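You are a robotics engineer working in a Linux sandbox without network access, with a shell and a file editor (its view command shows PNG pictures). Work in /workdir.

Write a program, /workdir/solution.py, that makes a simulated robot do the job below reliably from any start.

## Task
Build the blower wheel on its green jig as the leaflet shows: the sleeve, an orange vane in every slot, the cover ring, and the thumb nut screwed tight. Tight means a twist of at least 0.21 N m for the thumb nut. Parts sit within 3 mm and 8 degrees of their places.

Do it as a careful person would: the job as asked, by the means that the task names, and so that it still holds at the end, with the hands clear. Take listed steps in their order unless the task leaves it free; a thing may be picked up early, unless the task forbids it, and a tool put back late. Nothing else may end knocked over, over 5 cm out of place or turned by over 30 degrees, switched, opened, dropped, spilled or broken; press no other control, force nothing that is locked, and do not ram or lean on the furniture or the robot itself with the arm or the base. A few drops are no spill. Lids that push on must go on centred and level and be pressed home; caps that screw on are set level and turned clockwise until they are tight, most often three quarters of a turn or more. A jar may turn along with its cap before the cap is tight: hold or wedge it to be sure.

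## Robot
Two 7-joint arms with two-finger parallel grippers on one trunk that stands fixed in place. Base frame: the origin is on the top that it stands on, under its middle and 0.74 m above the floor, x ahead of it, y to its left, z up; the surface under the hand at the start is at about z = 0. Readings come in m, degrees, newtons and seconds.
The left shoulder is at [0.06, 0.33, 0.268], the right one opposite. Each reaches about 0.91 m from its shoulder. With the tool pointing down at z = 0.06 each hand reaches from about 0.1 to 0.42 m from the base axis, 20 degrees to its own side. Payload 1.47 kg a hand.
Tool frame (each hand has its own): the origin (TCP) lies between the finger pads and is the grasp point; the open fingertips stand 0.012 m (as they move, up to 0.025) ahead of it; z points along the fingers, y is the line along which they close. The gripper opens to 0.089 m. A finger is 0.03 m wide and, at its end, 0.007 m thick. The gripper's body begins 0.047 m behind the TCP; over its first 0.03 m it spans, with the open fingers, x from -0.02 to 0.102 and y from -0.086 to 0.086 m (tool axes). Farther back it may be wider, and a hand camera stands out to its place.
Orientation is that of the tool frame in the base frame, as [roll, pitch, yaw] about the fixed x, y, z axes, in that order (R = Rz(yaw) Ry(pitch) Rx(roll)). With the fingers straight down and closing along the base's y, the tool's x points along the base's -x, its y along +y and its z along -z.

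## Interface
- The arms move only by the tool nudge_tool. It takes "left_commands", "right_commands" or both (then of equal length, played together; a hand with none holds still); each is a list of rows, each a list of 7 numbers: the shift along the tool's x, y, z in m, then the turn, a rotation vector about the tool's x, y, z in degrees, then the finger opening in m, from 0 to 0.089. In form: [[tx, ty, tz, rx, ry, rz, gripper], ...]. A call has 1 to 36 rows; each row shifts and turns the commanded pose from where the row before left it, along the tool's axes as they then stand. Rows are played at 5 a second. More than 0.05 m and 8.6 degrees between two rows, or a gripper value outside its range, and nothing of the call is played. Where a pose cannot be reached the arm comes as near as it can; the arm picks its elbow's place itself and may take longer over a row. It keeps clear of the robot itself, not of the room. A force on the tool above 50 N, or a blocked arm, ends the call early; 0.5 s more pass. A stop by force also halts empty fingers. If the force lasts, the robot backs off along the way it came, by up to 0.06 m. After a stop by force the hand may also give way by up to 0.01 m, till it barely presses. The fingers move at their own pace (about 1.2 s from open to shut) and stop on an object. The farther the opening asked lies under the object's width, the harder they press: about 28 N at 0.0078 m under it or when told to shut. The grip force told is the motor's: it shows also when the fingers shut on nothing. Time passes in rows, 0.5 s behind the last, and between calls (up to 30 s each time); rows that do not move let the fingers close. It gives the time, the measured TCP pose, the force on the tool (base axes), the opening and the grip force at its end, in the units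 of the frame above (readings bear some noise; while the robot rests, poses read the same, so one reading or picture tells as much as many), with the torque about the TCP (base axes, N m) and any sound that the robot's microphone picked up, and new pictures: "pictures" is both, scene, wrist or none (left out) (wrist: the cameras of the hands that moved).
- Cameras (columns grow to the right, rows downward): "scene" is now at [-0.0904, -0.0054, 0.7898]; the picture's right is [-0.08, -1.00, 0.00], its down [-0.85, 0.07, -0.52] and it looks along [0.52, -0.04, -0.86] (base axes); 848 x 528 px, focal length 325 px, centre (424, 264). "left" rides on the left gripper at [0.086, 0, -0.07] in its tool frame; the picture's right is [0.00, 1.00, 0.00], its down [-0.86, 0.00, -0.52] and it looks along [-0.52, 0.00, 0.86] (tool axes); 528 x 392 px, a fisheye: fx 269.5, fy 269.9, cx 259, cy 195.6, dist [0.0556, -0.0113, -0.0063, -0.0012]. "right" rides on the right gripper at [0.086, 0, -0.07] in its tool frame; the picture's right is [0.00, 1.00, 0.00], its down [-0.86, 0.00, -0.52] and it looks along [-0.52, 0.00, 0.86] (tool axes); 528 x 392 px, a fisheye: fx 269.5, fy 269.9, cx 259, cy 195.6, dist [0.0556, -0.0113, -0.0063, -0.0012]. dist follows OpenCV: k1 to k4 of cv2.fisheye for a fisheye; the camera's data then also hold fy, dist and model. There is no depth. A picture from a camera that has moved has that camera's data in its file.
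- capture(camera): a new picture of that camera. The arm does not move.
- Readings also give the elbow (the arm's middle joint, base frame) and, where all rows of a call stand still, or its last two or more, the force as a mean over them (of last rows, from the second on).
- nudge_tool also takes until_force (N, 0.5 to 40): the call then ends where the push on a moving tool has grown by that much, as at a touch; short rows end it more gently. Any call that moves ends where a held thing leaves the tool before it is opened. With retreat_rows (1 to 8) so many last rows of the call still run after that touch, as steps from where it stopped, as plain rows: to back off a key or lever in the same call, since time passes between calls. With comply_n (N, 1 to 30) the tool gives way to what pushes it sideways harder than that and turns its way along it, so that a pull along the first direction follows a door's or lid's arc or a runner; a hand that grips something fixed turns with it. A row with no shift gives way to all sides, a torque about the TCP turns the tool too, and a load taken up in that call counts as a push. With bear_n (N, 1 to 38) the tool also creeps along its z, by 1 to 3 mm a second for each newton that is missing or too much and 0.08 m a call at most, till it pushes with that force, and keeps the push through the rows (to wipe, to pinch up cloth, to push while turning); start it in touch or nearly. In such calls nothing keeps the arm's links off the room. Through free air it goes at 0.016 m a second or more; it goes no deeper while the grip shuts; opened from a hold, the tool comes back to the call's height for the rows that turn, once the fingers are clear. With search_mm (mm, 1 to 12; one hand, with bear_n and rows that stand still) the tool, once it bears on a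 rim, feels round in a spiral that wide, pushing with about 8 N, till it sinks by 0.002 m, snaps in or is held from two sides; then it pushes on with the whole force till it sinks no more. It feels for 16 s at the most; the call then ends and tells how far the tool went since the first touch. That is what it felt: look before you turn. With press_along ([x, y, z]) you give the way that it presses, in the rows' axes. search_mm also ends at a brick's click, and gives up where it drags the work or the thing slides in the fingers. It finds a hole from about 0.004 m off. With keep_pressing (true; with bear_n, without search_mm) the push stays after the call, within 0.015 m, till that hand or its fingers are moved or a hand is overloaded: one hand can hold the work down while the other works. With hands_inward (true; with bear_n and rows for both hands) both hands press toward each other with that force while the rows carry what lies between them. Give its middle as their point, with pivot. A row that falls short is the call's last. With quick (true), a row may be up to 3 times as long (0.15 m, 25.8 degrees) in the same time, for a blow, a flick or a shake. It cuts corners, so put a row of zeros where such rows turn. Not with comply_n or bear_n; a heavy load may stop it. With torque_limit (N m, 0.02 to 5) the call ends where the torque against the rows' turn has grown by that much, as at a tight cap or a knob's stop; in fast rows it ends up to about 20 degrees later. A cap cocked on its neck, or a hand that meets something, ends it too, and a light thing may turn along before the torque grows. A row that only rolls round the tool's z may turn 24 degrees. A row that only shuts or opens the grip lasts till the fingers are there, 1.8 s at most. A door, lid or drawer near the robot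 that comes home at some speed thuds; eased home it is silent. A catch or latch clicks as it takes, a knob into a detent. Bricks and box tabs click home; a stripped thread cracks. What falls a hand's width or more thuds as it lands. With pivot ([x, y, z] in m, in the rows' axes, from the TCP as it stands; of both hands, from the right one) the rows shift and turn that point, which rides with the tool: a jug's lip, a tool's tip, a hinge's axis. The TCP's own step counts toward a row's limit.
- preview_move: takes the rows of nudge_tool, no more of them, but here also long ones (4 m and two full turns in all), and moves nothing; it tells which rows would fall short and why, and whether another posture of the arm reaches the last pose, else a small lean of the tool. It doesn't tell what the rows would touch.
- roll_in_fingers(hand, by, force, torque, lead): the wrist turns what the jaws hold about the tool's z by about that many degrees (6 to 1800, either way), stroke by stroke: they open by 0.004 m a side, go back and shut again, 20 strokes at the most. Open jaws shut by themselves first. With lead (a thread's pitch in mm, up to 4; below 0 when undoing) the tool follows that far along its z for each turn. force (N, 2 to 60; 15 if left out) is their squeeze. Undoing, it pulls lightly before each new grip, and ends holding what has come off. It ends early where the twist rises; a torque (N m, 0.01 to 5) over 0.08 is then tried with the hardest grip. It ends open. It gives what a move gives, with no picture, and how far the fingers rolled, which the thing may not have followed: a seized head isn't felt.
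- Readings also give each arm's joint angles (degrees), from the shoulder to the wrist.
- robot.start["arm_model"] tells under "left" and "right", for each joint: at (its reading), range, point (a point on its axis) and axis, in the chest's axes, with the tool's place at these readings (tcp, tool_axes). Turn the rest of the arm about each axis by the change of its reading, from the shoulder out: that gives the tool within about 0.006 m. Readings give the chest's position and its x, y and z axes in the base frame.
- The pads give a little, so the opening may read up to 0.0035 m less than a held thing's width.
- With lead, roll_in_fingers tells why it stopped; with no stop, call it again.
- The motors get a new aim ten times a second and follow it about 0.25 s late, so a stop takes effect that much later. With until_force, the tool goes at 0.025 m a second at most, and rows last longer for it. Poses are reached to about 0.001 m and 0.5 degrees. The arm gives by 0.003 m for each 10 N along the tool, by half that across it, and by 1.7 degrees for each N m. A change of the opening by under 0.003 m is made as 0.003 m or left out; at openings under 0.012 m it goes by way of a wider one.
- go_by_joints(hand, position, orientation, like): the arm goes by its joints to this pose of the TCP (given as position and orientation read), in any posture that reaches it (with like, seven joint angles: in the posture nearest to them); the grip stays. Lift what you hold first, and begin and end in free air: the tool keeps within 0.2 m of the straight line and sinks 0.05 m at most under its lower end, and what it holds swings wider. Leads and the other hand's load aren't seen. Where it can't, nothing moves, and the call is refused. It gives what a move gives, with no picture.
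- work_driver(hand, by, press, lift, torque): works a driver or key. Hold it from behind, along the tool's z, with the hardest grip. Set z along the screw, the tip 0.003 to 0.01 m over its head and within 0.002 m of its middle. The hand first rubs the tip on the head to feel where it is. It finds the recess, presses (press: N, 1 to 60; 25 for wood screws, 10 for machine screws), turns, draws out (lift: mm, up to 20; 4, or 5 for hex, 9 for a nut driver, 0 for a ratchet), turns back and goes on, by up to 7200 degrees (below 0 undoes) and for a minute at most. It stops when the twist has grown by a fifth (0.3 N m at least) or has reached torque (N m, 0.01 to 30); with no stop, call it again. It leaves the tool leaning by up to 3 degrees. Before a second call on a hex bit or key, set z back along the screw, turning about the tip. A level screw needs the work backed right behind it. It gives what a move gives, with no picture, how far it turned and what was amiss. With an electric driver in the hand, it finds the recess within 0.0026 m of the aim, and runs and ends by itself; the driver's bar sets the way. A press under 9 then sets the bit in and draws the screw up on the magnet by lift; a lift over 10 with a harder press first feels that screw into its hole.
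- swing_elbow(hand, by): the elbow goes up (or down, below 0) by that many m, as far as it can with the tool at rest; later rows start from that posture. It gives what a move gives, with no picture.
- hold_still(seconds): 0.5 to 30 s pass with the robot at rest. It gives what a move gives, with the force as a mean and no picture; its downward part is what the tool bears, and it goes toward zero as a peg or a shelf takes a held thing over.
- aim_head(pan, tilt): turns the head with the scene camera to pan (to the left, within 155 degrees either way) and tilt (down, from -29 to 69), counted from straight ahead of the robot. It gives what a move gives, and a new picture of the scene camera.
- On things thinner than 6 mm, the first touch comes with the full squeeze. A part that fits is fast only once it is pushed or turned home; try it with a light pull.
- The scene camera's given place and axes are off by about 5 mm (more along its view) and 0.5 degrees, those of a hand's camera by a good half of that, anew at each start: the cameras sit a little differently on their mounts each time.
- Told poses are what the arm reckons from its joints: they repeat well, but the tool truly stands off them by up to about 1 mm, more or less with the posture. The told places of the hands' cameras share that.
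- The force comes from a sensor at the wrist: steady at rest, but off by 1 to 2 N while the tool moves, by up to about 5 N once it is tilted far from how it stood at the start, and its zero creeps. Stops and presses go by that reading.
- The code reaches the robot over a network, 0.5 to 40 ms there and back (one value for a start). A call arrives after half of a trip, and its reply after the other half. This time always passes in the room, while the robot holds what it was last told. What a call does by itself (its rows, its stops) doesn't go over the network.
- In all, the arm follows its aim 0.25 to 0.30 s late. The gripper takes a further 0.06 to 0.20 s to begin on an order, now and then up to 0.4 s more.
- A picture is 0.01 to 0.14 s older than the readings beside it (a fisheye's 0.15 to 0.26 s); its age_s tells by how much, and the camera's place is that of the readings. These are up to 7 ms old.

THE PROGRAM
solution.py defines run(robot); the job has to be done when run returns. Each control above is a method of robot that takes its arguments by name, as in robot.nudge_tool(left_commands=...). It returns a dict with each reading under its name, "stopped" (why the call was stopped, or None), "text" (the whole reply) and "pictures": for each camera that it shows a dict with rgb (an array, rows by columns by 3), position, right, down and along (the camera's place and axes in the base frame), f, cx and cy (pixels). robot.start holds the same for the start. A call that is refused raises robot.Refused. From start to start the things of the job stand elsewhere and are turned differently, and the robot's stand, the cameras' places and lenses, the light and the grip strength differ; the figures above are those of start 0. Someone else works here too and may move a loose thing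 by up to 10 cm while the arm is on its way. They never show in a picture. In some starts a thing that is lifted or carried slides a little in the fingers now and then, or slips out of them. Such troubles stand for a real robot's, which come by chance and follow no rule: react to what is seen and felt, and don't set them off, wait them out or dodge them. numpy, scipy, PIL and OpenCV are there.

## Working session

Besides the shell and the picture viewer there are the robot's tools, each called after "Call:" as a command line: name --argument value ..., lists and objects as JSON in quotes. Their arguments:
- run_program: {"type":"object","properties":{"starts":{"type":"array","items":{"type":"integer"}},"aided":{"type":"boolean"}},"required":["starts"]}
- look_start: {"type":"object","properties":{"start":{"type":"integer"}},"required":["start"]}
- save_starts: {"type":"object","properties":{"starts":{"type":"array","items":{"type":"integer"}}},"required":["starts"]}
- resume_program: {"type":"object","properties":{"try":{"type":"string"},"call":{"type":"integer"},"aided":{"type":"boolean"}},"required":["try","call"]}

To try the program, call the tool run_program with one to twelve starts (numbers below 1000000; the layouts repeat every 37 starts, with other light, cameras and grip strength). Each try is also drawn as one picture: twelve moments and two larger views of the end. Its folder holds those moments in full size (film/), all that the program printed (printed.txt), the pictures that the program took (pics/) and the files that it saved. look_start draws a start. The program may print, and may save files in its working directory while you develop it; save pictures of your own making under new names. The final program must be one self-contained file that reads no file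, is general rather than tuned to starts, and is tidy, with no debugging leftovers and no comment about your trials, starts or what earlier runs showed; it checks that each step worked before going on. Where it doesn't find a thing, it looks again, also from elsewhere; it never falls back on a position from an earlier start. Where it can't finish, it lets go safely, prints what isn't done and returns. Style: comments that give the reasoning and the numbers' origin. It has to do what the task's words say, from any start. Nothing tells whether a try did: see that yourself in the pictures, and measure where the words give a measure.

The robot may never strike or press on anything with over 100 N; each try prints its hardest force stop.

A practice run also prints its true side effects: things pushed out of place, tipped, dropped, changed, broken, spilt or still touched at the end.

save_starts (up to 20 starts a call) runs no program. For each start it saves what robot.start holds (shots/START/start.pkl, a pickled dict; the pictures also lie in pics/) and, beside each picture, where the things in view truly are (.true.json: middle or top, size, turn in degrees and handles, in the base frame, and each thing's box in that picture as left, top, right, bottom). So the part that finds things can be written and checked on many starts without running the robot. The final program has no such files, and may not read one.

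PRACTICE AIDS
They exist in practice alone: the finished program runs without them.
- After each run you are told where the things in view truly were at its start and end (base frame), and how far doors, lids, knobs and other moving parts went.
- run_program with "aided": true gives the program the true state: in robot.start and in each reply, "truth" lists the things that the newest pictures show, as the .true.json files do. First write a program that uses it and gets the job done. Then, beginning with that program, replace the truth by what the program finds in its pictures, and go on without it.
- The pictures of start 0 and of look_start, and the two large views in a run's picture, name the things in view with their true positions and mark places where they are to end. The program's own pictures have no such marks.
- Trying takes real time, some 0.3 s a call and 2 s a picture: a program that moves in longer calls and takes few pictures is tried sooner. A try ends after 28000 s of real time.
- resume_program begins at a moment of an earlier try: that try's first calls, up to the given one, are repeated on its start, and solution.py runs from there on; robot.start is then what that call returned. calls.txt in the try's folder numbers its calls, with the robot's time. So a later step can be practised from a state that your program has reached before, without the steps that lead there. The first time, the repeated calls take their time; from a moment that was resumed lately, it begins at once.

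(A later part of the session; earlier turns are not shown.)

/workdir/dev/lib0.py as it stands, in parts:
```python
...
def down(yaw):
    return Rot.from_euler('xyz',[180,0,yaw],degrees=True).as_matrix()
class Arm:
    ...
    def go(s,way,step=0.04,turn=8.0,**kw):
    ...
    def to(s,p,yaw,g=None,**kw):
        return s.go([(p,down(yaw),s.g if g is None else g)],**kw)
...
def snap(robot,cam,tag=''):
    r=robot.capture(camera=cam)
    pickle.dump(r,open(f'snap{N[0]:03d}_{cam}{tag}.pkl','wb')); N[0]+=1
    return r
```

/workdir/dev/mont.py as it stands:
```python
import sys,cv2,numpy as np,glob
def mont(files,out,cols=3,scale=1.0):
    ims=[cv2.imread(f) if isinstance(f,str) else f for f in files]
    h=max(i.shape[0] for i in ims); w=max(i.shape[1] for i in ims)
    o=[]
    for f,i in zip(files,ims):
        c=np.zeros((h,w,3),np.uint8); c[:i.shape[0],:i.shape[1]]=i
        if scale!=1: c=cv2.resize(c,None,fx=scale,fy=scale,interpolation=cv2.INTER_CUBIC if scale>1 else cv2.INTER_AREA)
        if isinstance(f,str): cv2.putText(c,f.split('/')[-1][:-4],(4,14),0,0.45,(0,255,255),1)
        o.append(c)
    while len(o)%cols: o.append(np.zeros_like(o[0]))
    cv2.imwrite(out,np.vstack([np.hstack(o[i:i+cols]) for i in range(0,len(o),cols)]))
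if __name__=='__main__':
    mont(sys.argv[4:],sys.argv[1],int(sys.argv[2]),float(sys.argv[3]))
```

View /tmp/a.png

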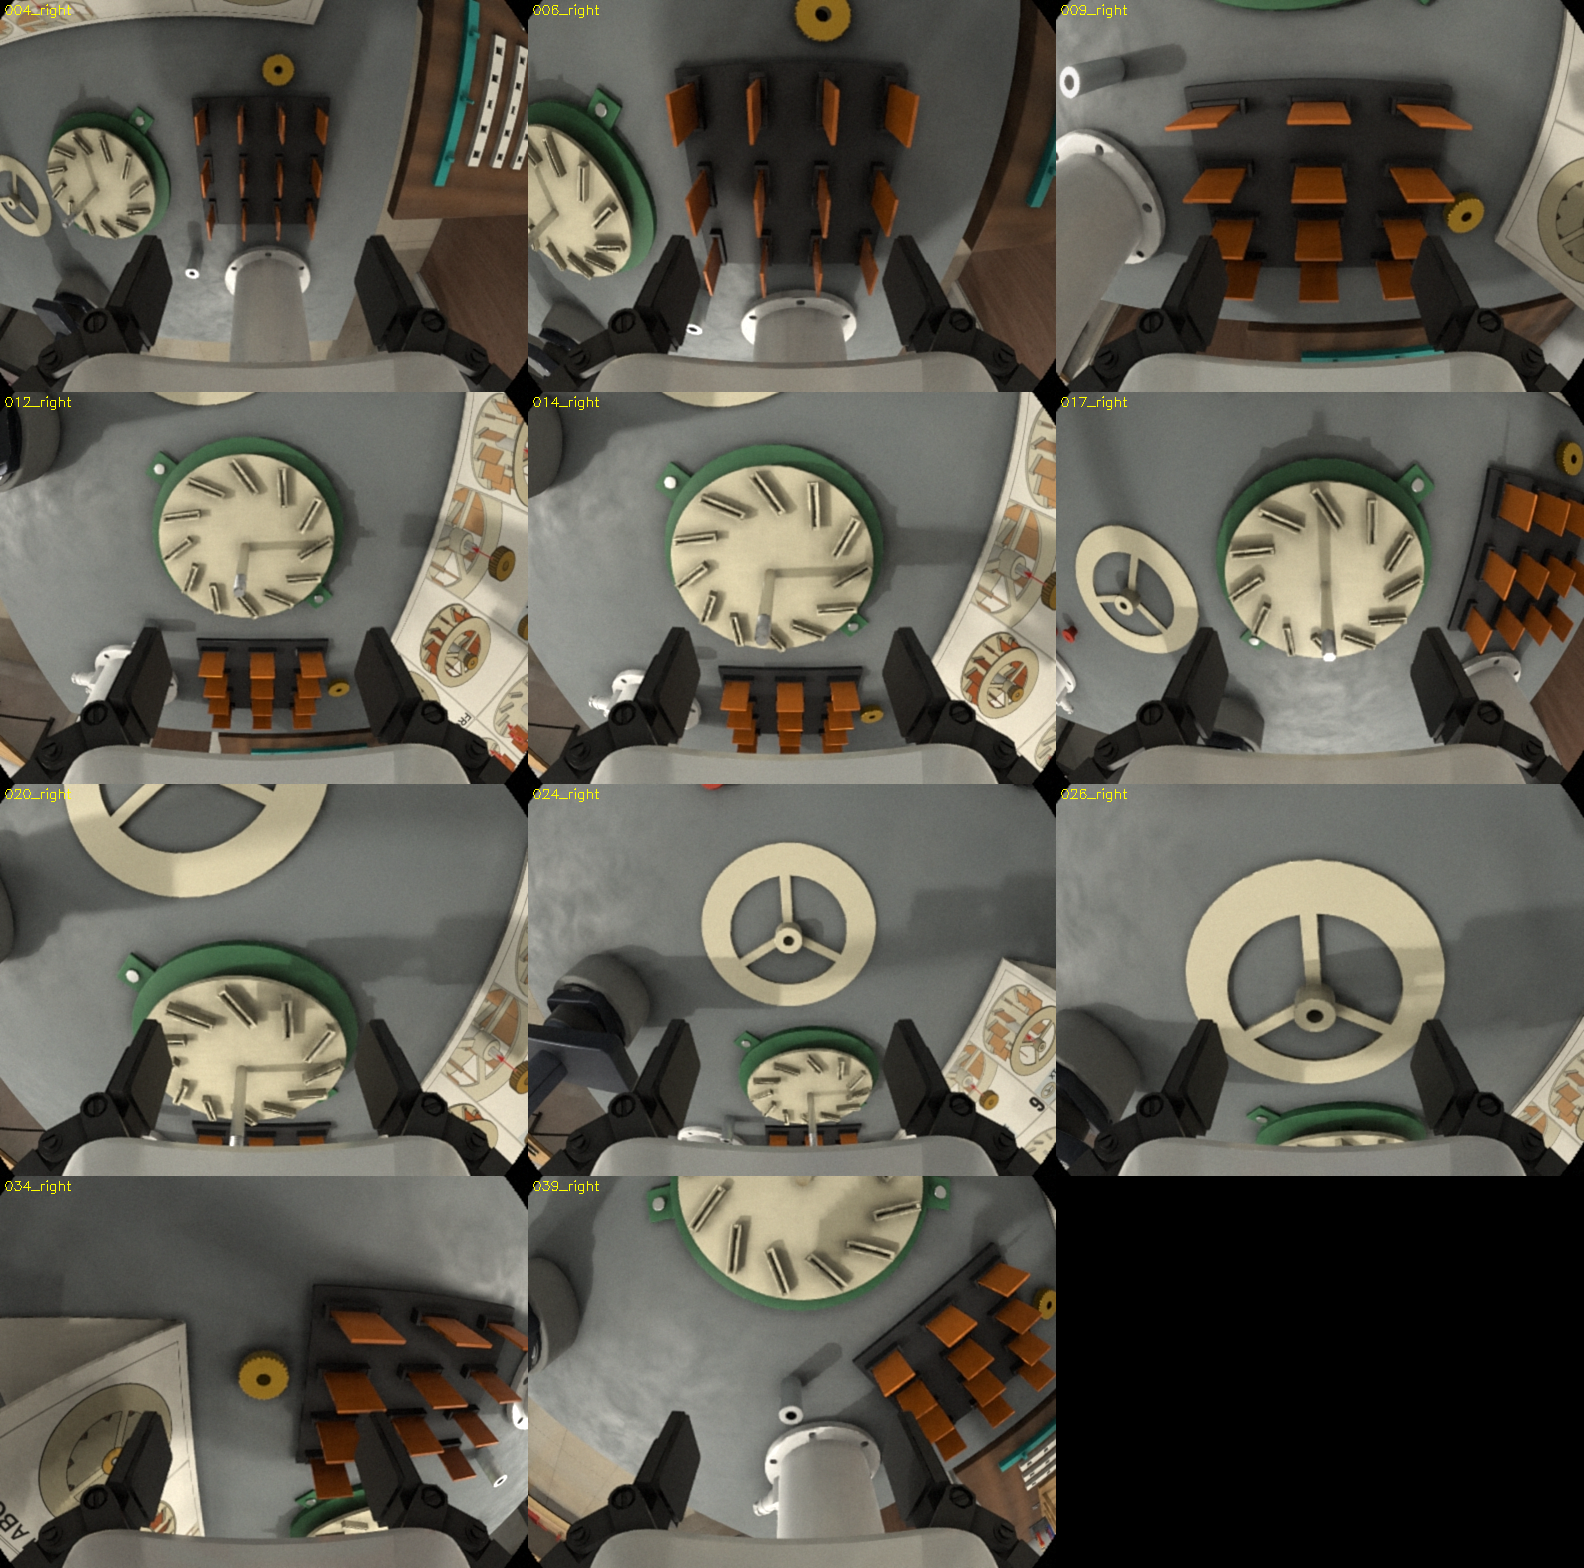

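```bash
cd /workdir; cat > dev/e1.py <<'E'
def aim(cam, target, right):
    # tool pose whose camera sits at cam and looks at target
    cam=np.array(cam,float); a=np.array(target)-cam; a/=np.linalg.norm(a)
    r=np.array(right,float); r-=a*(r@a); r/=np.linalg.norm(r); d=np.cross(a,r)
    Rc=np.array([[0,-0.856,-0.517],[1,0,0],[0,-0.517,0.856]])
    R=Rot.from_matrix(np.c_[r,d,a]@Rc.T).as_matrix()
    return cam-R@np.array([0.086,0,-0.07]),R
def run(robot):
    A=Arm(robot,'right'); L=Arm(robot,'left')
    L.go([((0.40,-0.085,0.33),down(180),0.089),((0.35,0.35,0.33),down(180),0.089)])
    A.go([((0.30,-0.55,0.33),down(-120),0.089),((0.32,-0.35,0.25),down(-110),0.089),((0.3,-0.15,0.22),down(-90),0.089)])
    c=np.array([0.225,-0.125,0])
    for yaw in (-90,-45,0,45,90,135,180):
        u=np.array([np.cos(np.radians(yaw)),np.sin(np.radians(yaw)),0])
        A.to(c-0.02*u+[0,0,0.125],yaw); snap(robot,'right')
    A.to(c+[0,0,0.125],135)
    for yaw in (135,90):
        u=np.array([np.cos(np.radians(yaw)),np.sin(np.radians(yaw)),0])
        A.to(c+[0,0,0.125],yaw)
        A.to(c+[0,0,0.062],yaw); snap(robot,'right')
        A.to(c-0.11*u*0+[0,0,0.125],yaw)
    A.to((0.2,0.0,0.125),90,g=0.0); snap(robot,'right')
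    A.to((0.2,0.05,0.125),90,g=0.089)
    A.to((0.198,0.066,0.02),90); snap(robot,'right')
    A.to((0.198,0.066,0.16),90)
    A.to((0.3,-0.1,0.2),90)
    A.to((0.3,-0.1,0.2),179)
    p,R=aim((0.30,-0.28,0.20),(0.47,-0.28,0.08),(0,1,0)); print(p)
    A.go([(p,R,0.089)]); snap(robot,'right')
    p,R=aim((0.30,-0.1,0.20),(0.47,-0.1,0.08),(0,1,0)); print(p)
    A.go([(p,R,0.089)]); snap(robot,'right')
E
cat dev/lib0.py dev/e1.py > solution.py
```

```text
(no output)
```

Call:
run_program --starts '[0]' --aided true

```text
start 0: the program ran to its end; ended at 42 s after 37 calls; force stops 0; side effects: none; picture: runs/006_start0/film.png
truly, at the start (base frame, m): orange vane middle [0.184, -0.263, 0.027], turned 0.0 degrees; orange vane middle [0.184, -0.301, 0.027], turned 0.0 degrees; orange vane middle [0.184, -0.339, 0.027], turned 0.0 degrees; orange vane middle [0.184, -0.377, 0.027], turned 0.0 degrees; orange vane middle [0.24, -0.263, 0.027], turned 0.0 degrees; orange vane middle [0.24, -0.301, 0.027], turned 0.0 degrees; orange vane middle [0.24, -0.339, 0.027], turned 0.0 degrees; orange vane middle [0.24, -0.377, 0.027], turned 0.0 degrees; orange vane middle [0.296, -0.263, 0.027], turned 0.0 degrees; orange vane middle [0.296, -0.301, 0.027], turned 0.0 degrees; orange vane middle [0.296, -0.339, 0.027], turned 0.0 degrees; orange vane middle [0.296, -0.377, 0.027], turned 0.0 degrees; spacer sleeve middle [0.109, -0.231, 0.021], turned 108.0 degrees; cover ring middle [0.198, 0.066, 0.009], turned 4.0 degrees; thumb nut middle [0.345, -0.336, 0.007], turned -97.0 degrees; leaflet middle [0.504, -0.168, 0.133], turned -95.0 degrees
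truly, at the end (base frame, m): orange vane middle [0.184, -0.263, 0.027], turned 0.0 degrees; orange vane middle [0.184, -0.301, 0.027], turned 0.0 degrees; orange vane middle [0.184, -0.339, 0.027], turned 0.0 degrees; orange vane middle [0.184, -0.377, 0.027], turned 0.0 degrees; orange vane middle [0.24, -0.263, 0.027], turned 0.0 degrees; orange vane middle [0.24, -0.301, 0.027], turned 0.0 degrees; orange vane middle [0.24, -0.339, 0.027], turned 0.0 degrees; orange vane middle [0.24, -0.377, 0.027], turned 0.0 degrees; orange vane middle [0.296, -0.263, 0.027], turned 0.0 degrees; orange vane middle [0.296, -0.301, 0.027], turned 0.0 degrees; orange vane middle [0.296, -0.339, 0.027], turned 0.0 degrees; orange vane middle [0.296, -0.377, 0.027], turned 0.0 degrees; spacer sleeve middle [0.109, -0.231, 0.021], turned 108.0 degrees; cover ring middle [0.119, 0.052, 0.009], turned 4.0 degrees; thumb nut middle [0.345, -0.336, 0.007], turned -97.0 degrees; leaflet middle [0.504, -0.168, 0.133], turned -95.0 degrees
 -0.3 -0.3] T=[0.03 0.05 0.  ] op=0.089 gf=0.0 q=[ 36.7 -22.6  17.8 169.6  12.3  32.6 -92.3] stop=None
t=24.9 right p=[ 0.2249 -0.1259  0.1259] err=[-0.1 -0.9  0.9] ea=[ 0.1 -0.2  0. ] F=[ 0.1  0.  -0.3] T=[0.   0.01 0.01] op=0.089 gf=0.0 q=[ 36.3 -35.9  16.5 165.5  12.4  49.7 -93.4] stop=None
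t=26.7 right p=[ 0.2251 -0.1255  0.1255] err=[ 0.1 -0.5  0.5] ea=[-0.2 -0.1  0. ] F=[ 0.1  0.1 -0.2] T=[-0.01  0.01  0.  ] op=0.089 gf=0.0 q=[ 28.  -37.1  25.4 164.9  19.1  51.2 -53.6] stop=None
t=27.7 right p=[ 0.225  -0.1253  0.0628] err=[ 0.  -0.3  0.8] ea=[-0.3 -0.   0.1] F=[0.1 0.2 0.2] T=[-0.02  0.02  0.  ] op=0.089 gf=0.0 q=[ 27.2 -23.7  29.2 169.1  20.4  33.8 -53. ] stop=None
t=28.6 right p=[ 0.2246 -0.126   0.1251] err=[-0.4 -1.   0.1] ea=[-0.1 -0.2  0.1] F=[ 0.7  0.4 -0.1] T=[-0.05  0.08  0.  ] op=0.089 gf=0.1 q=[ 27.5 -37.6  26.  165.1  19.8  51.3 -54.2] stop=None
t=29.9 right p=[0.1994 0.0006 0.1257] err=[-0.6  0.6  0.7] ea=[ 0.1 -0.  -0.2] F=[-0.3  0.2 -0.2] T=[-0.03 -0.04 -0.01] op=0.0102 gf=1.5 q=[ 25.7 -16.2  41.7 148.   15.2  45.1 -34.4] stop=None
t=31.4 right p=[0.2006 0.0499 0.126 ] err=[ 0.6 -0.1  1. ] ea=[ 0.   0.  -0.2] F=[-0.1 -0.1 -0.1] T=[ 0.01 -0.02  0.  ] op=0.0883 gf=0.1 q=[ 22.7  -5.1  46.8 139.1   5.3  44.5 -24.2] stop=None
t=32.5 right p=[0.198  0.066  0.0206] err=[0.  0.  0.6] ea=[-0.2  0.1 -0.2] F=[-0.5  0.1 -0.2] T=[0. 0. 0.] op=0.0883 gf=0.2 q=[ 29.1  18.6  39.3 138.6 -24.4  29.2  -1.3] stop=None
t=33.9 right p=[0.199  0.0648 0.1603] err=[ 1.  -1.2  0.3] ea=[ 0.1 -0.1 -0.2] F=[ 0.3  0.3 -0.2] T=[-0.04  0.04  0.01] op=0.0883 gf=0.1 q=[ 20.7  -7.3  49.2 134.    7.   50.9 -24.6] stop=None
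t=35.6 right p=[ 0.3001 -0.1013  0.2004] err=[ 0.1 -1.3  0.4] ea=[ 0.1 -0.  -0.2] F=[0.4 0.1 0.1] T=[-0.02  0.07  0.  ] op=0.0883 gf=0.1 q=[ 16.1 -28.2  25.3 145.8  13.5  60.8 -57.7] stop=None
t=38.5 right p=[ 0.3003 -0.1     0.2006] err=[0.3 0.  0.6] ea=[ 0.1 -0.1  0.2] F=[0.1 0.2 0. ] T=[-0.02  0.02  0.  ] op=0.0883 gf=0.0 q=[  34.1  -25.7    8.9  146.     4.5   59.3 -139.4] stop=None
[ 0.40685835 -0.28        0.17038086]
t=40.2 right p=[ 0.4072 -0.281   0.1709] err=[ 0.3 -1.   0.5] ea=[0.1 0.3 0. ] F=[0.2 0.1 0.1] T=[-0.03  0.03 -0.03] op=0.0883 gf=0.0 q=[  14.8  -34.6   -7.3  166.   -16.6   25.9 -158.6] stop=None
[ 0.40685835 -0.1         0.17038086]
t=41.8 right p=[ 0.4074 -0.1003  0.1706] err=[ 0.5 -0.3  0.2] ea=[-0.1  0.1 -0.1] F=[0.5 0.2 0.2] T=[-0.04  0.07 -0.05] op=0.0883 gf=0.0 q=[  17.4  -17.2   20.5  150.7  -18.2   28.  -127.1] stop=None
```

```bash
cd /workdir; ls runs/006_start0/pics/*_right.png | tail -n +2 | tr '\n' ' '; F=($(ls runs/006_start0/pics/*_right.png | tail -n +2)); python3 dev/mont.py /tmp/a.png 2 1.7 ${F[7]} ${F[9]} ${F[10]} ${F[11]} 
```

```text
runs/006_start0/pics/005_right.png runs/006_start0/pics/007_right.png runs/006_start0/pics/009_right.png runs/006_start0/pics/012_right.png runs/006_start0/pics/014_right.png runs/006_start0/pics/016_right.png runs/006_start0/pics/019_right.png runs/006_start0/pics/023_right.png runs/006_start0/pics/028_right.png runs/006_start0/pics/031_right.png runs/006_start0/pics/035_right.png runs/006_start0/pics/041_right.png runs/006_start0/pics/043_right.png 
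```

View /tmp/a.png

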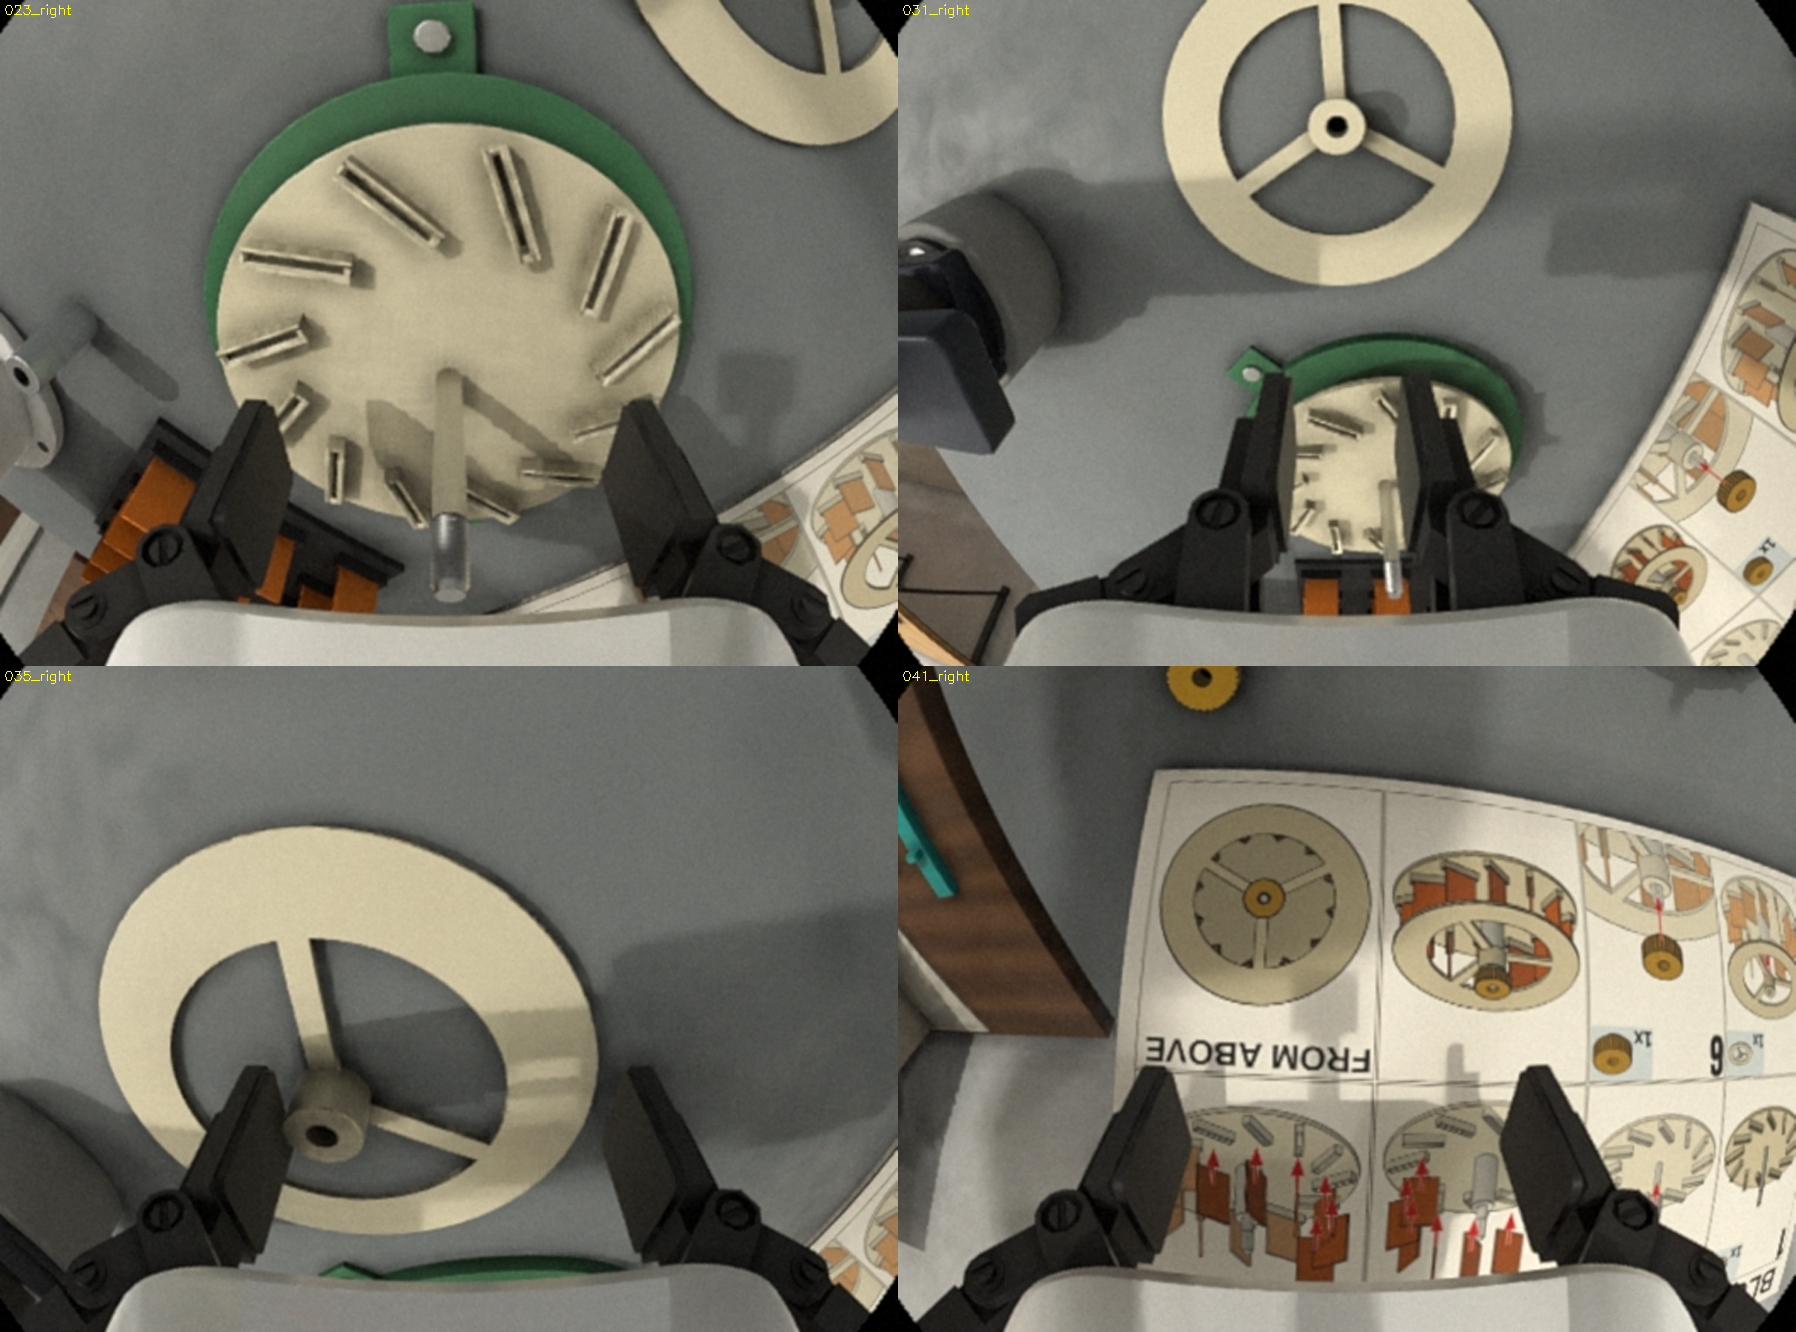

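```bash
cd /workdir; cat > dev/geo.py <<'E'
import numpy as np, cv2, pickle, glob, json
from scipy.spatial.transform import Rotation as Rot
class Cam:
    def __init__(s,p,dx=None):
        s.rgb=p.get('rgb'); s.o=np.array(p['position'],float)
        s.R=Rot.from_matrix(np.c_[p['right'],p['down'],p['along']]).as_matrix()
        s.f=np.array([p['f'],p.get('fy',p['f'])]); s.c=np.array([p['cx'],p['cy']]); s.k=p.get('dist') if p.get('model')=='fisheye' else None
        if dx is not None:
            s.o=s.o+s.R@dx[:3]; s.R=s.R@Rot.from_rotvec(dx[3:6]).as_matrix()
    def px(s,P):
        q=(np.asarray(P,float)-s.o)@s.R
        if s.k is None: return q[...,:2]/q[...,2:]*s.f+s.c
        r=np.hypot(q[...,0],q[...,1])+1e-12; t=np.arctan2(r,q[...,2]); t2=t*t; k=s.k
        d=t*(1+t2*(k[0]+t2*(k[1]+t2*(k[2]+t2*k[3]))))
        return q[...,:2]*(d/r)[...,None]*s.f+s.c
    def ray(s,uv):
        m=(np.asarray(uv,float)-s.c)/s.f
        if s.k is None: q=np.concatenate([m,np.ones_like(m[...,:1])],-1)
        else:
            d=np.hypot(m[...,0],m[...,1])+1e-12; t=d.copy(); k=s.k
            for _ in range(12):
                t2=t*t; t=d/(1+t2*(k[0]+t2*(k[1]+t2*(k[2]+t2*k[3]))))
            q=np.concatenate([m*(np.sin(t)/d)[...,None],np.cos(t)[...,None]],-1)
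        return q@s.R.T
    def at(s,uv,z):
        d=s.ray(uv); return s.o+d*((z-s.o[2])/d[...,2])[...,None]
    def sample(s,P,img=None):
        uv=s.px(P).astype(np.float32)
        return cv2.remap(s.rgb if img is None else img,uv[...,0],uv[...,1],cv2.INTER_CUBIC)
    def top(s,c,z,half,res,yaw=0):
        a=np.arange(-half,half+res/2,res); X,Y=np.meshgrid(a,-a)
        co,si=np.cos(yaw),np.sin(yaw)
        return s.sample(np.stack([c[0]+co*X-si*Y,c[1]+si*X+co*Y,np.full_like(X,z)],-1))
def snaps(run):
    out=[]
    for f in sorted(glob.glob(f'{run}/snap*.pkl')):
        r=pickle.load(open(f,'rb')); out.append(list(r['pictures'].values())[0])
    return out
def loadpic(f):
    p=json.load(open(f[:-4]+'.json')); p['rgb']=cv2.imread(f)[...,::-1].copy(); return p
E
cat > dev/g1.py <<'E'
import sys; sys.path.insert(0,'dev')
from geo import *
from scipy.optimize import least_squares
from scipy.ndimage import map_coordinates
P=snaps('runs/006_start0')[:9]+snaps('runs/005_start0')[3:7]
# edge of the disc: beige -> green/grey in red channel
def edges(cam,c,z,R):
    a=np.radians(np.arange(0,360,3)); t=np.arange(-0.005,0.005,0.0001)
    Q=np.stack([c[0]+np.cos(a)[:,None]*(R+t),c[1]+np.sin(a)[:,None]*(R+t),np.full((len(a),len(t)),z)],-1)
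    v=cam.sample(Q,cam.rgb[...,0].astype(np.float32)); v=cv2.GaussianBlur(v,(0,0),sigmaX=3,sigmaY=0.01)
    g=-np.gradient(v,axis=1); i=g.argmax(1); ok=(v[:,20]>150)&(v[:,-10]<125)&(v[:,-10]>25)
    return cam.px(Q[np.arange(len(a)),i])[ok]
x=np.r_[0.225,-0.125,0.022,0.075,np.zeros(6)]
for it in range(3):
    E=[edges(Cam(p,x[4:]),x[:2],x[2],x[3]) for p in P]
    def res(x):
        return np.concatenate([(np.linalg.norm(Cam(p,x[4:]).at(e,x[2])[:,:2]-x[:2],axis=1)-x[3])*1000/0.3 for p,e in zip(P,E)]+[x[4:7]/0.003,x[7:]/0.005])
    s=least_squares(res,x,loss='soft_l1',x_scale=0.001); x=s.x
    print((x[:7]*1000).round(2),np.degrees(x[7:]).round(2),np.median(abs(s.fun))*0.3)
for p,e in zip(P,E):
    q=Cam(p,x[4:]).at(e,x[2])[:,:2]
    s=least_squares(lambda y:(np.linalg.norm(q-y[:2],axis=1)-y[2])*1000/.2,np.r_[x[:2],x[3]],loss='soft_l1',x_scale=0.001); print(len(e),((s.x-np.r_[x[:2],x[3]])*1000).round(2),np.median(abs(s.fun))*.2)
np.save('/tmp/x.npy',x)
ims=[Cam(P[i],x[4:]).top(x[:2],x[2]+0.004,0.09,0.0002)[...,::-1] for i in (2,8)]
cv2.imwrite('/tmp/a.png',np.hstack(ims))
E
python3 dev/g1.py
```

```text
[ 224.74 -125.18   16.57   75.54   -3.46   -1.13    0.79] [ 0.01  0.44 -0.35] 0.3135168957749679
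[ 224.65 -125.13  -12.09   75.86   -1.19  -16.57   23.93] [-0.26 -0.3  -0.14] 0.3165370555934105
[ 224.57 -125.1   -20.69   76.17   -1.23  -20.77   30.37] [-0.25 -0.3  -0.09] 0.3343809665828715
81 [-1.06 -0.1  -0.64] 0.10468676802102839
83 [ 0.2  -0.18  0.17] 0.09489283644689706
84 [ 0.33 -0.08  0.02] 0.10197310926772507
84 [-0.36  0.32  0.12] 0.08185003429835719
96 [-0.59  0.15 -0.13] 0.12068120540833367
104 [ 0.4  -0.05  0.17] 0.09000934297919566
109 [0.44 0.01 0.26] 0.09600865252105961
72 [-1.01  0.43 -0.81] 0.12469699528065009
73 [ 0.05  0.68 -1.06] 0.13590403283300634
57 [-0.93  4.18  0.23] 0.13818689094714787
94 [ 0.03 -0.   -0.27] 0.12600279356597688
67 [-0.29 -0.2   0.24] 0.11366321198533202
58 [-0.33 -0.97  0.23] 0.2849022196072526
```

View /tmp/a.png

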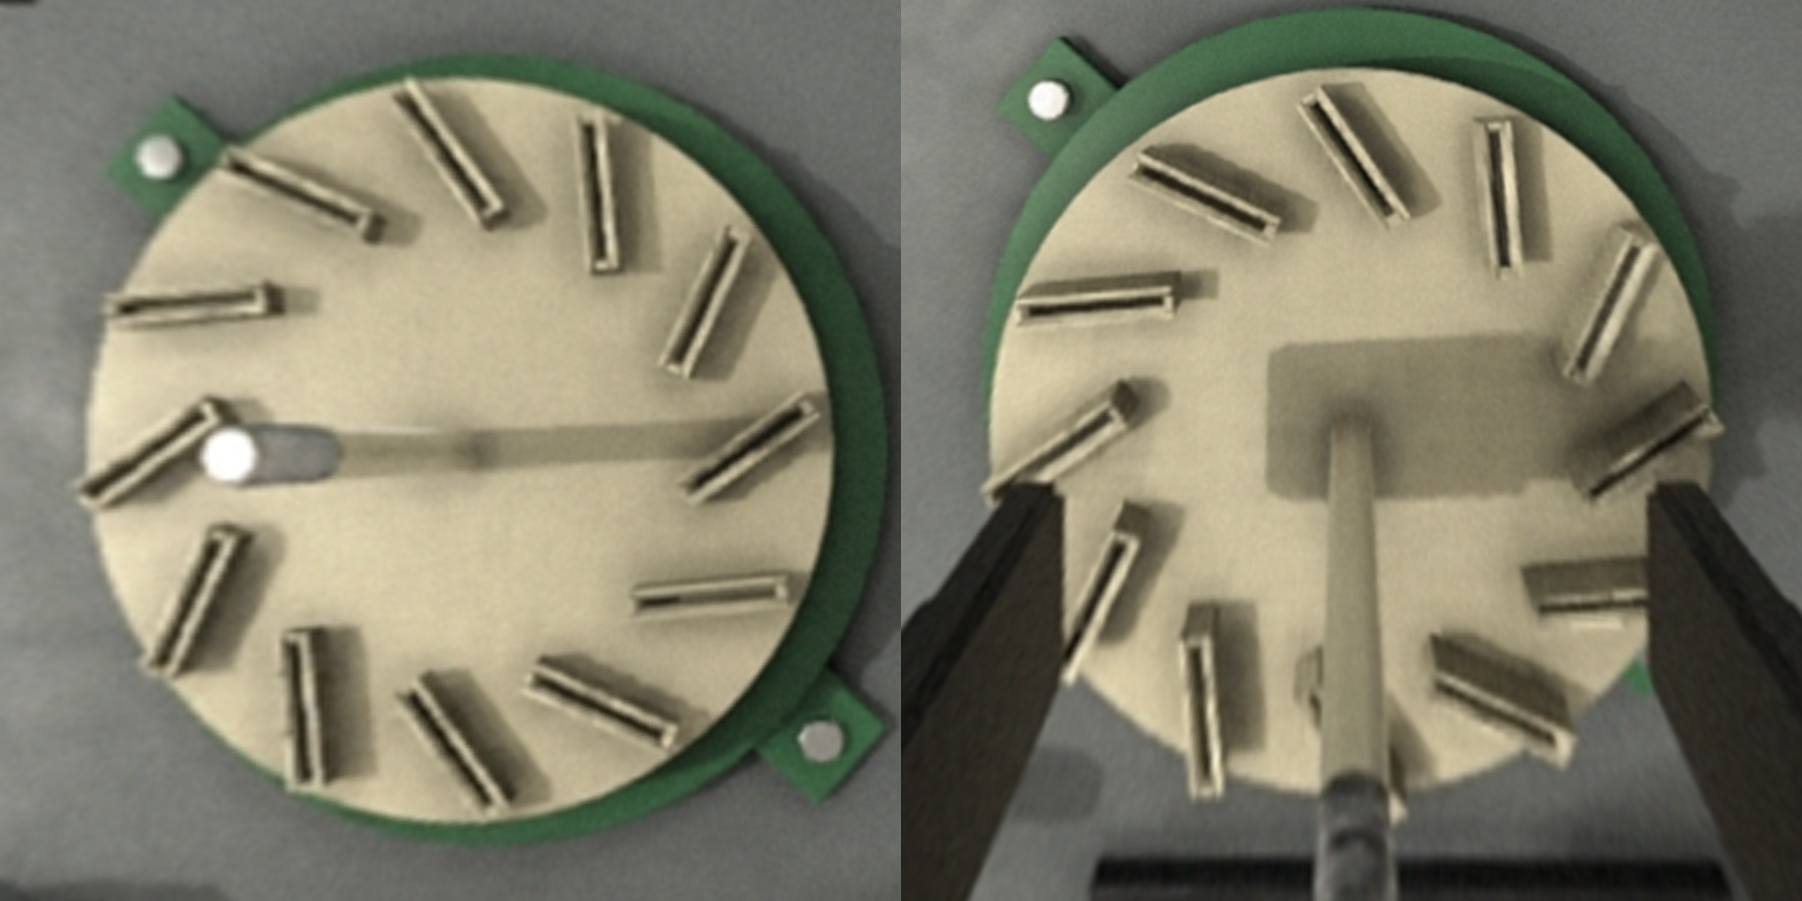

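```bash
cd /workdir; cat > dev/e1.py <<'E'
import re
def prev(A,way):
    rows=[];p,R=A.cp,A.cR
    for p1,R1 in way:
        p1=np.array(p1); rows.append([float(v) for v in (*(R.T@(p1-p)),*np.degrees(Rot.from_matrix(R.T@R1).as_rotvec()),A.g)]); p,R=p1,R1
    return A.robot.preview_move(**{A.hand+'_commands':rows})
def touch(A,xy,z0,z1,yaw):
    A.to((*xy,z0),yaw); A.go([(A.cp,A.cR,A.g)]*3)
    r=A.go([((*xy,z1),down(yaw),A.g)],step=0.001,until_force=3); 
    A.to((*xy,z0+0.005),yaw)
def run(robot):
    A=Arm(robot,'right'); L=Arm(robot,'left')
    L.go([((0.40,-0.085,0.33),down(180),0.089),((0.35,0.35,0.33),down(180),0.089)])
    A.go([((0.30,-0.55,0.33),down(-120),0.012),((0.32,-0.40,0.25),down(-60),0.012),((0.30,-0.33,0.15),down(0),0.012)])
    first=True
    for tilt in (0,10,20):
      for z in (0.03,0.058,0.11):
        for r in (0.09,0.11,0.124,0.14,0.16):
            R=Rot.from_euler('y',tilt,degrees=True).as_matrix()@down(0)
            t=time.time()
            x=prev(A,[((0.06+r,-0.33,0.13),R),((0.06+r,-0.33,z),R)])
            if first: print(x); first=False
            print(tilt,z,r,repr(x['text'][:420]))
    A.to((0.3,-0.2,0.15),0,g=0)
    A.to((0.34,-0.2,0.15),0,g=0)
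    touch(A,(0.34,-0.2),0.035,0.015,0)
    A.to((0.34,-0.2,0.15),0)
    A.to((0.25,-0.125,0.15),90)
    touch(A,(0.225+0.027,-0.125),0.058,0.035,90)
    A.to((0.225+0.027,-0.125,0.15),90)
    A.to((0.225+0.058,-0.125,0.15),125)
    touch(A,(0.225+0.058,-0.125),0.067,0.045,125)
    A.to((0.225+0.058,-0.125,0.15),125)
    touch(A,(0.225,-0.125),0.13,0.11,90)
E
cat dev/lib0.py dev/e1.py > solution.py
```

```text
(no output)
```

Call:
run_program --starts '[0]' --aided true

```text
start 0: the program ran to its end; ended at 45 s after 70 calls; force stops 1, the hardest at 75 N; side effects: none; picture: runs/007_start0/film.png
truly, at the start (base frame, m): orange vane middle [0.184, -0.263, 0.027], turned 0.0 degrees; orange vane middle [0.184, -0.301, 0.027], turned 0.0 degrees; orange vane middle [0.184, -0.339, 0.027], turned 0.0 degrees; orange vane middle [0.184, -0.377, 0.027], turned 0.0 degrees; orange vane middle [0.24, -0.263, 0.027], turned 0.0 degrees; orange vane middle [0.24, -0.301, 0.027], turned 0.0 degrees; orange vane middle [0.24, -0.339, 0.027], turned 0.0 degrees; orange vane middle [0.24, -0.377, 0.027], turned 0.0 degrees; orange vane middle [0.296, -0.263, 0.027], turned 0.0 degrees; orange vane middle [0.296, -0.301, 0.027], turned 0.0 degrees; orange vane middle [0.296, -0.339, 0.027], turned 0.0 degrees; orange vane middle [0.296, -0.377, 0.027], turned 0.0 degrees; spacer sleeve middle [0.109, -0.231, 0.021], turned 108.0 degrees; cover ring middle [0.198, 0.066, 0.009], turned 4.0 degrees; thumb nut middle [0.345, -0.336, 0.007], turned -97.0 degrees; leaflet middle [0.504, -0.168, 0.133], turned -95.0 degrees
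truly, at the end (base frame, m): orange vane middle [0.184, -0.263, 0.027], turned 0.0 degrees; orange vane middle [0.184, -0.301, 0.027], turned 0.0 degrees; orange vane middle [0.184, -0.339, 0.027], turned 0.0 degrees; orange vane middle [0.184, -0.377, 0.027], turned 0.0 degrees; orange vane middle [0.24, -0.263, 0.027], turned 0.0 degrees; orange vane middle [0.24, -0.301, 0.027], turned 0.0 degrees; orange vane middle [0.24, -0.339, 0.027], turned 0.0 degrees; orange vane middle [0.24, -0.377, 0.027], turned 0.0 degrees; orange vane middle [0.296, -0.263, 0.027], turned 0.0 degrees; orange vane middle [0.296, -0.301, 0.027], turned 0.0 degrees; orange vane middle [0.296, -0.339, 0.027], turned 0.0 degrees; orange vane middle [0.296, -0.377, 0.027], turned 0.0 degrees; spacer sleeve middle [0.109, -0.231, 0.021], turned 108.0 degrees; cover ring middle [0.198, 0.066, 0.009], turned 4.0 degrees; thumb nut middle [0.345, -0.336, 0.007], turned -97.0 degrees; wheel disc middle [0.225, -0.125, 0.053], turned -90.0 degrees
F=[-0.1  0.  -0.1] T=[-0.01 -0.01  0.01] op=0.0 gf=22.9 q=[ 33.2 -13.9  10.3 161.8   4.8  32.  -85.9] stop=None
t=33.9 right p=[ 0.283  -0.1244  0.068 ] err=[-0.   0.6  1. ] ea=[0.1 0.1 0. ] F=[0.1 0.2 0. ] T=[-0.04  0.01  0.  ] op=0.0 gf=22.5 q=[ 33.3 -14.   10.2 162.    4.8  31.9 -85.9] stop=None
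t=37.2 right p=[ 0.2836 -0.1241  0.0562] err=[ 0.6  0.9 11.2] ea=[0.  0.1 0. ] F=[0.2 0.1 0.7] T=[-0.06  0.06  0.01] op=0.0 gf=22.2 q=[ 33.1 -11.3  10.5 162.3   4.4  29.  -85.5] stop=stopped in row 14 (right hand): the force on the tool changed by as much as was asked; the commanded pose now lies on the row's line, as far along as the tool got
["right joints allow a turn about the tool's z of: [300.0, -100.0]", 'stops so far: 1, the hardest at 75 N', "stopped in row 14 (right hand): the force on the tool changed by as much as was asked; the commanded pose now lies on the row's line, as far along as the tool got"]
t=38.0 right p=[ 0.2825 -0.1252  0.0722] err=[-0.5 -0.2  0.2] ea=[0.1 0.1 0. ] F=[ 0.  -0.1  0.2] T=[0.02 0.   0.  ] op=0.0 gf=22.4 q=[ 33.4 -15.1  10.1 162.    5.   33.  -86. ] stop=None
t=38.9 right p=[ 0.2825 -0.1253  0.1504] err=[-0.5 -0.3  0.4] ea=[ 0.1 -0.   0.1] F=[0.5 0.7 0.2] T=[-0.1   0.07  0.  ] op=0.0 gf=23.1 q=[ 34.  -27.9   8.7 156.5   5.3  51.1 -86.7] stop=None
t=40.4 right p=[ 0.2243 -0.1252  0.13  ] err=[-0.7 -0.2  0. ] ea=[-0.1 -0.5 -0.3] F=[ 0.3  0.1 -0.2] T=[-0.01  0.05  0.01] op=0.0 gf=22.7 q=[ 33.3 -37.1  19.8 165.   14.7  51.1 -49.7] stop=None
t=41.5 right p=[ 0.2246 -0.1251  0.1301] err=[-0.4 -0.1  0.1] ea=[-0.  -0.3 -0.1] F=[ 0.4  0.1 -0.1] T=[-0.01  0.06  0.01] op=0.0 gf=22.2 q=[ 33.3 -37.   19.7 164.9  14.7  51.2 -49.9] stop=None
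t=44.5 right p=[ 0.2249 -0.125   0.1211] err=[-0.1  0.  11.1] ea=[-0.1 -0.3 -0.1] F=[ 0.3 -0.1  0.5] T=[0.02 0.02 0.01] op=0.0 gf=22.6 q=[ 33.3 -35.5  20.1 165.7  14.9  48.9 -49.9] stop=stopped in row 12 (right hand): the force on the tool changed by as much as was asked; the commanded pose now lies on the row's line, as far along as the tool got
["right joints allow a turn about the tool's z of: [260.0, -190.0]", 'stops so far: 1, the hardest at 75 N', "stopped in row 12 (right hand): the force on the tool changed by as much as was asked; the commanded pose now lies on the row's line, as far along as the tool got"]
t=45.2 right p=[ 0.2246 -0.1254  0.1351] err=[-0.4 -0.4  0.1] ea=[ 0.   0.1 -0.1] F=[0. 0. 0.] T=[-0.02 -0.01  0.  ] op=0.0 gf=22.6 q=[ 33.3 -37.5  19.  164.3  14.6  52.6 -50.2] stop=None
```

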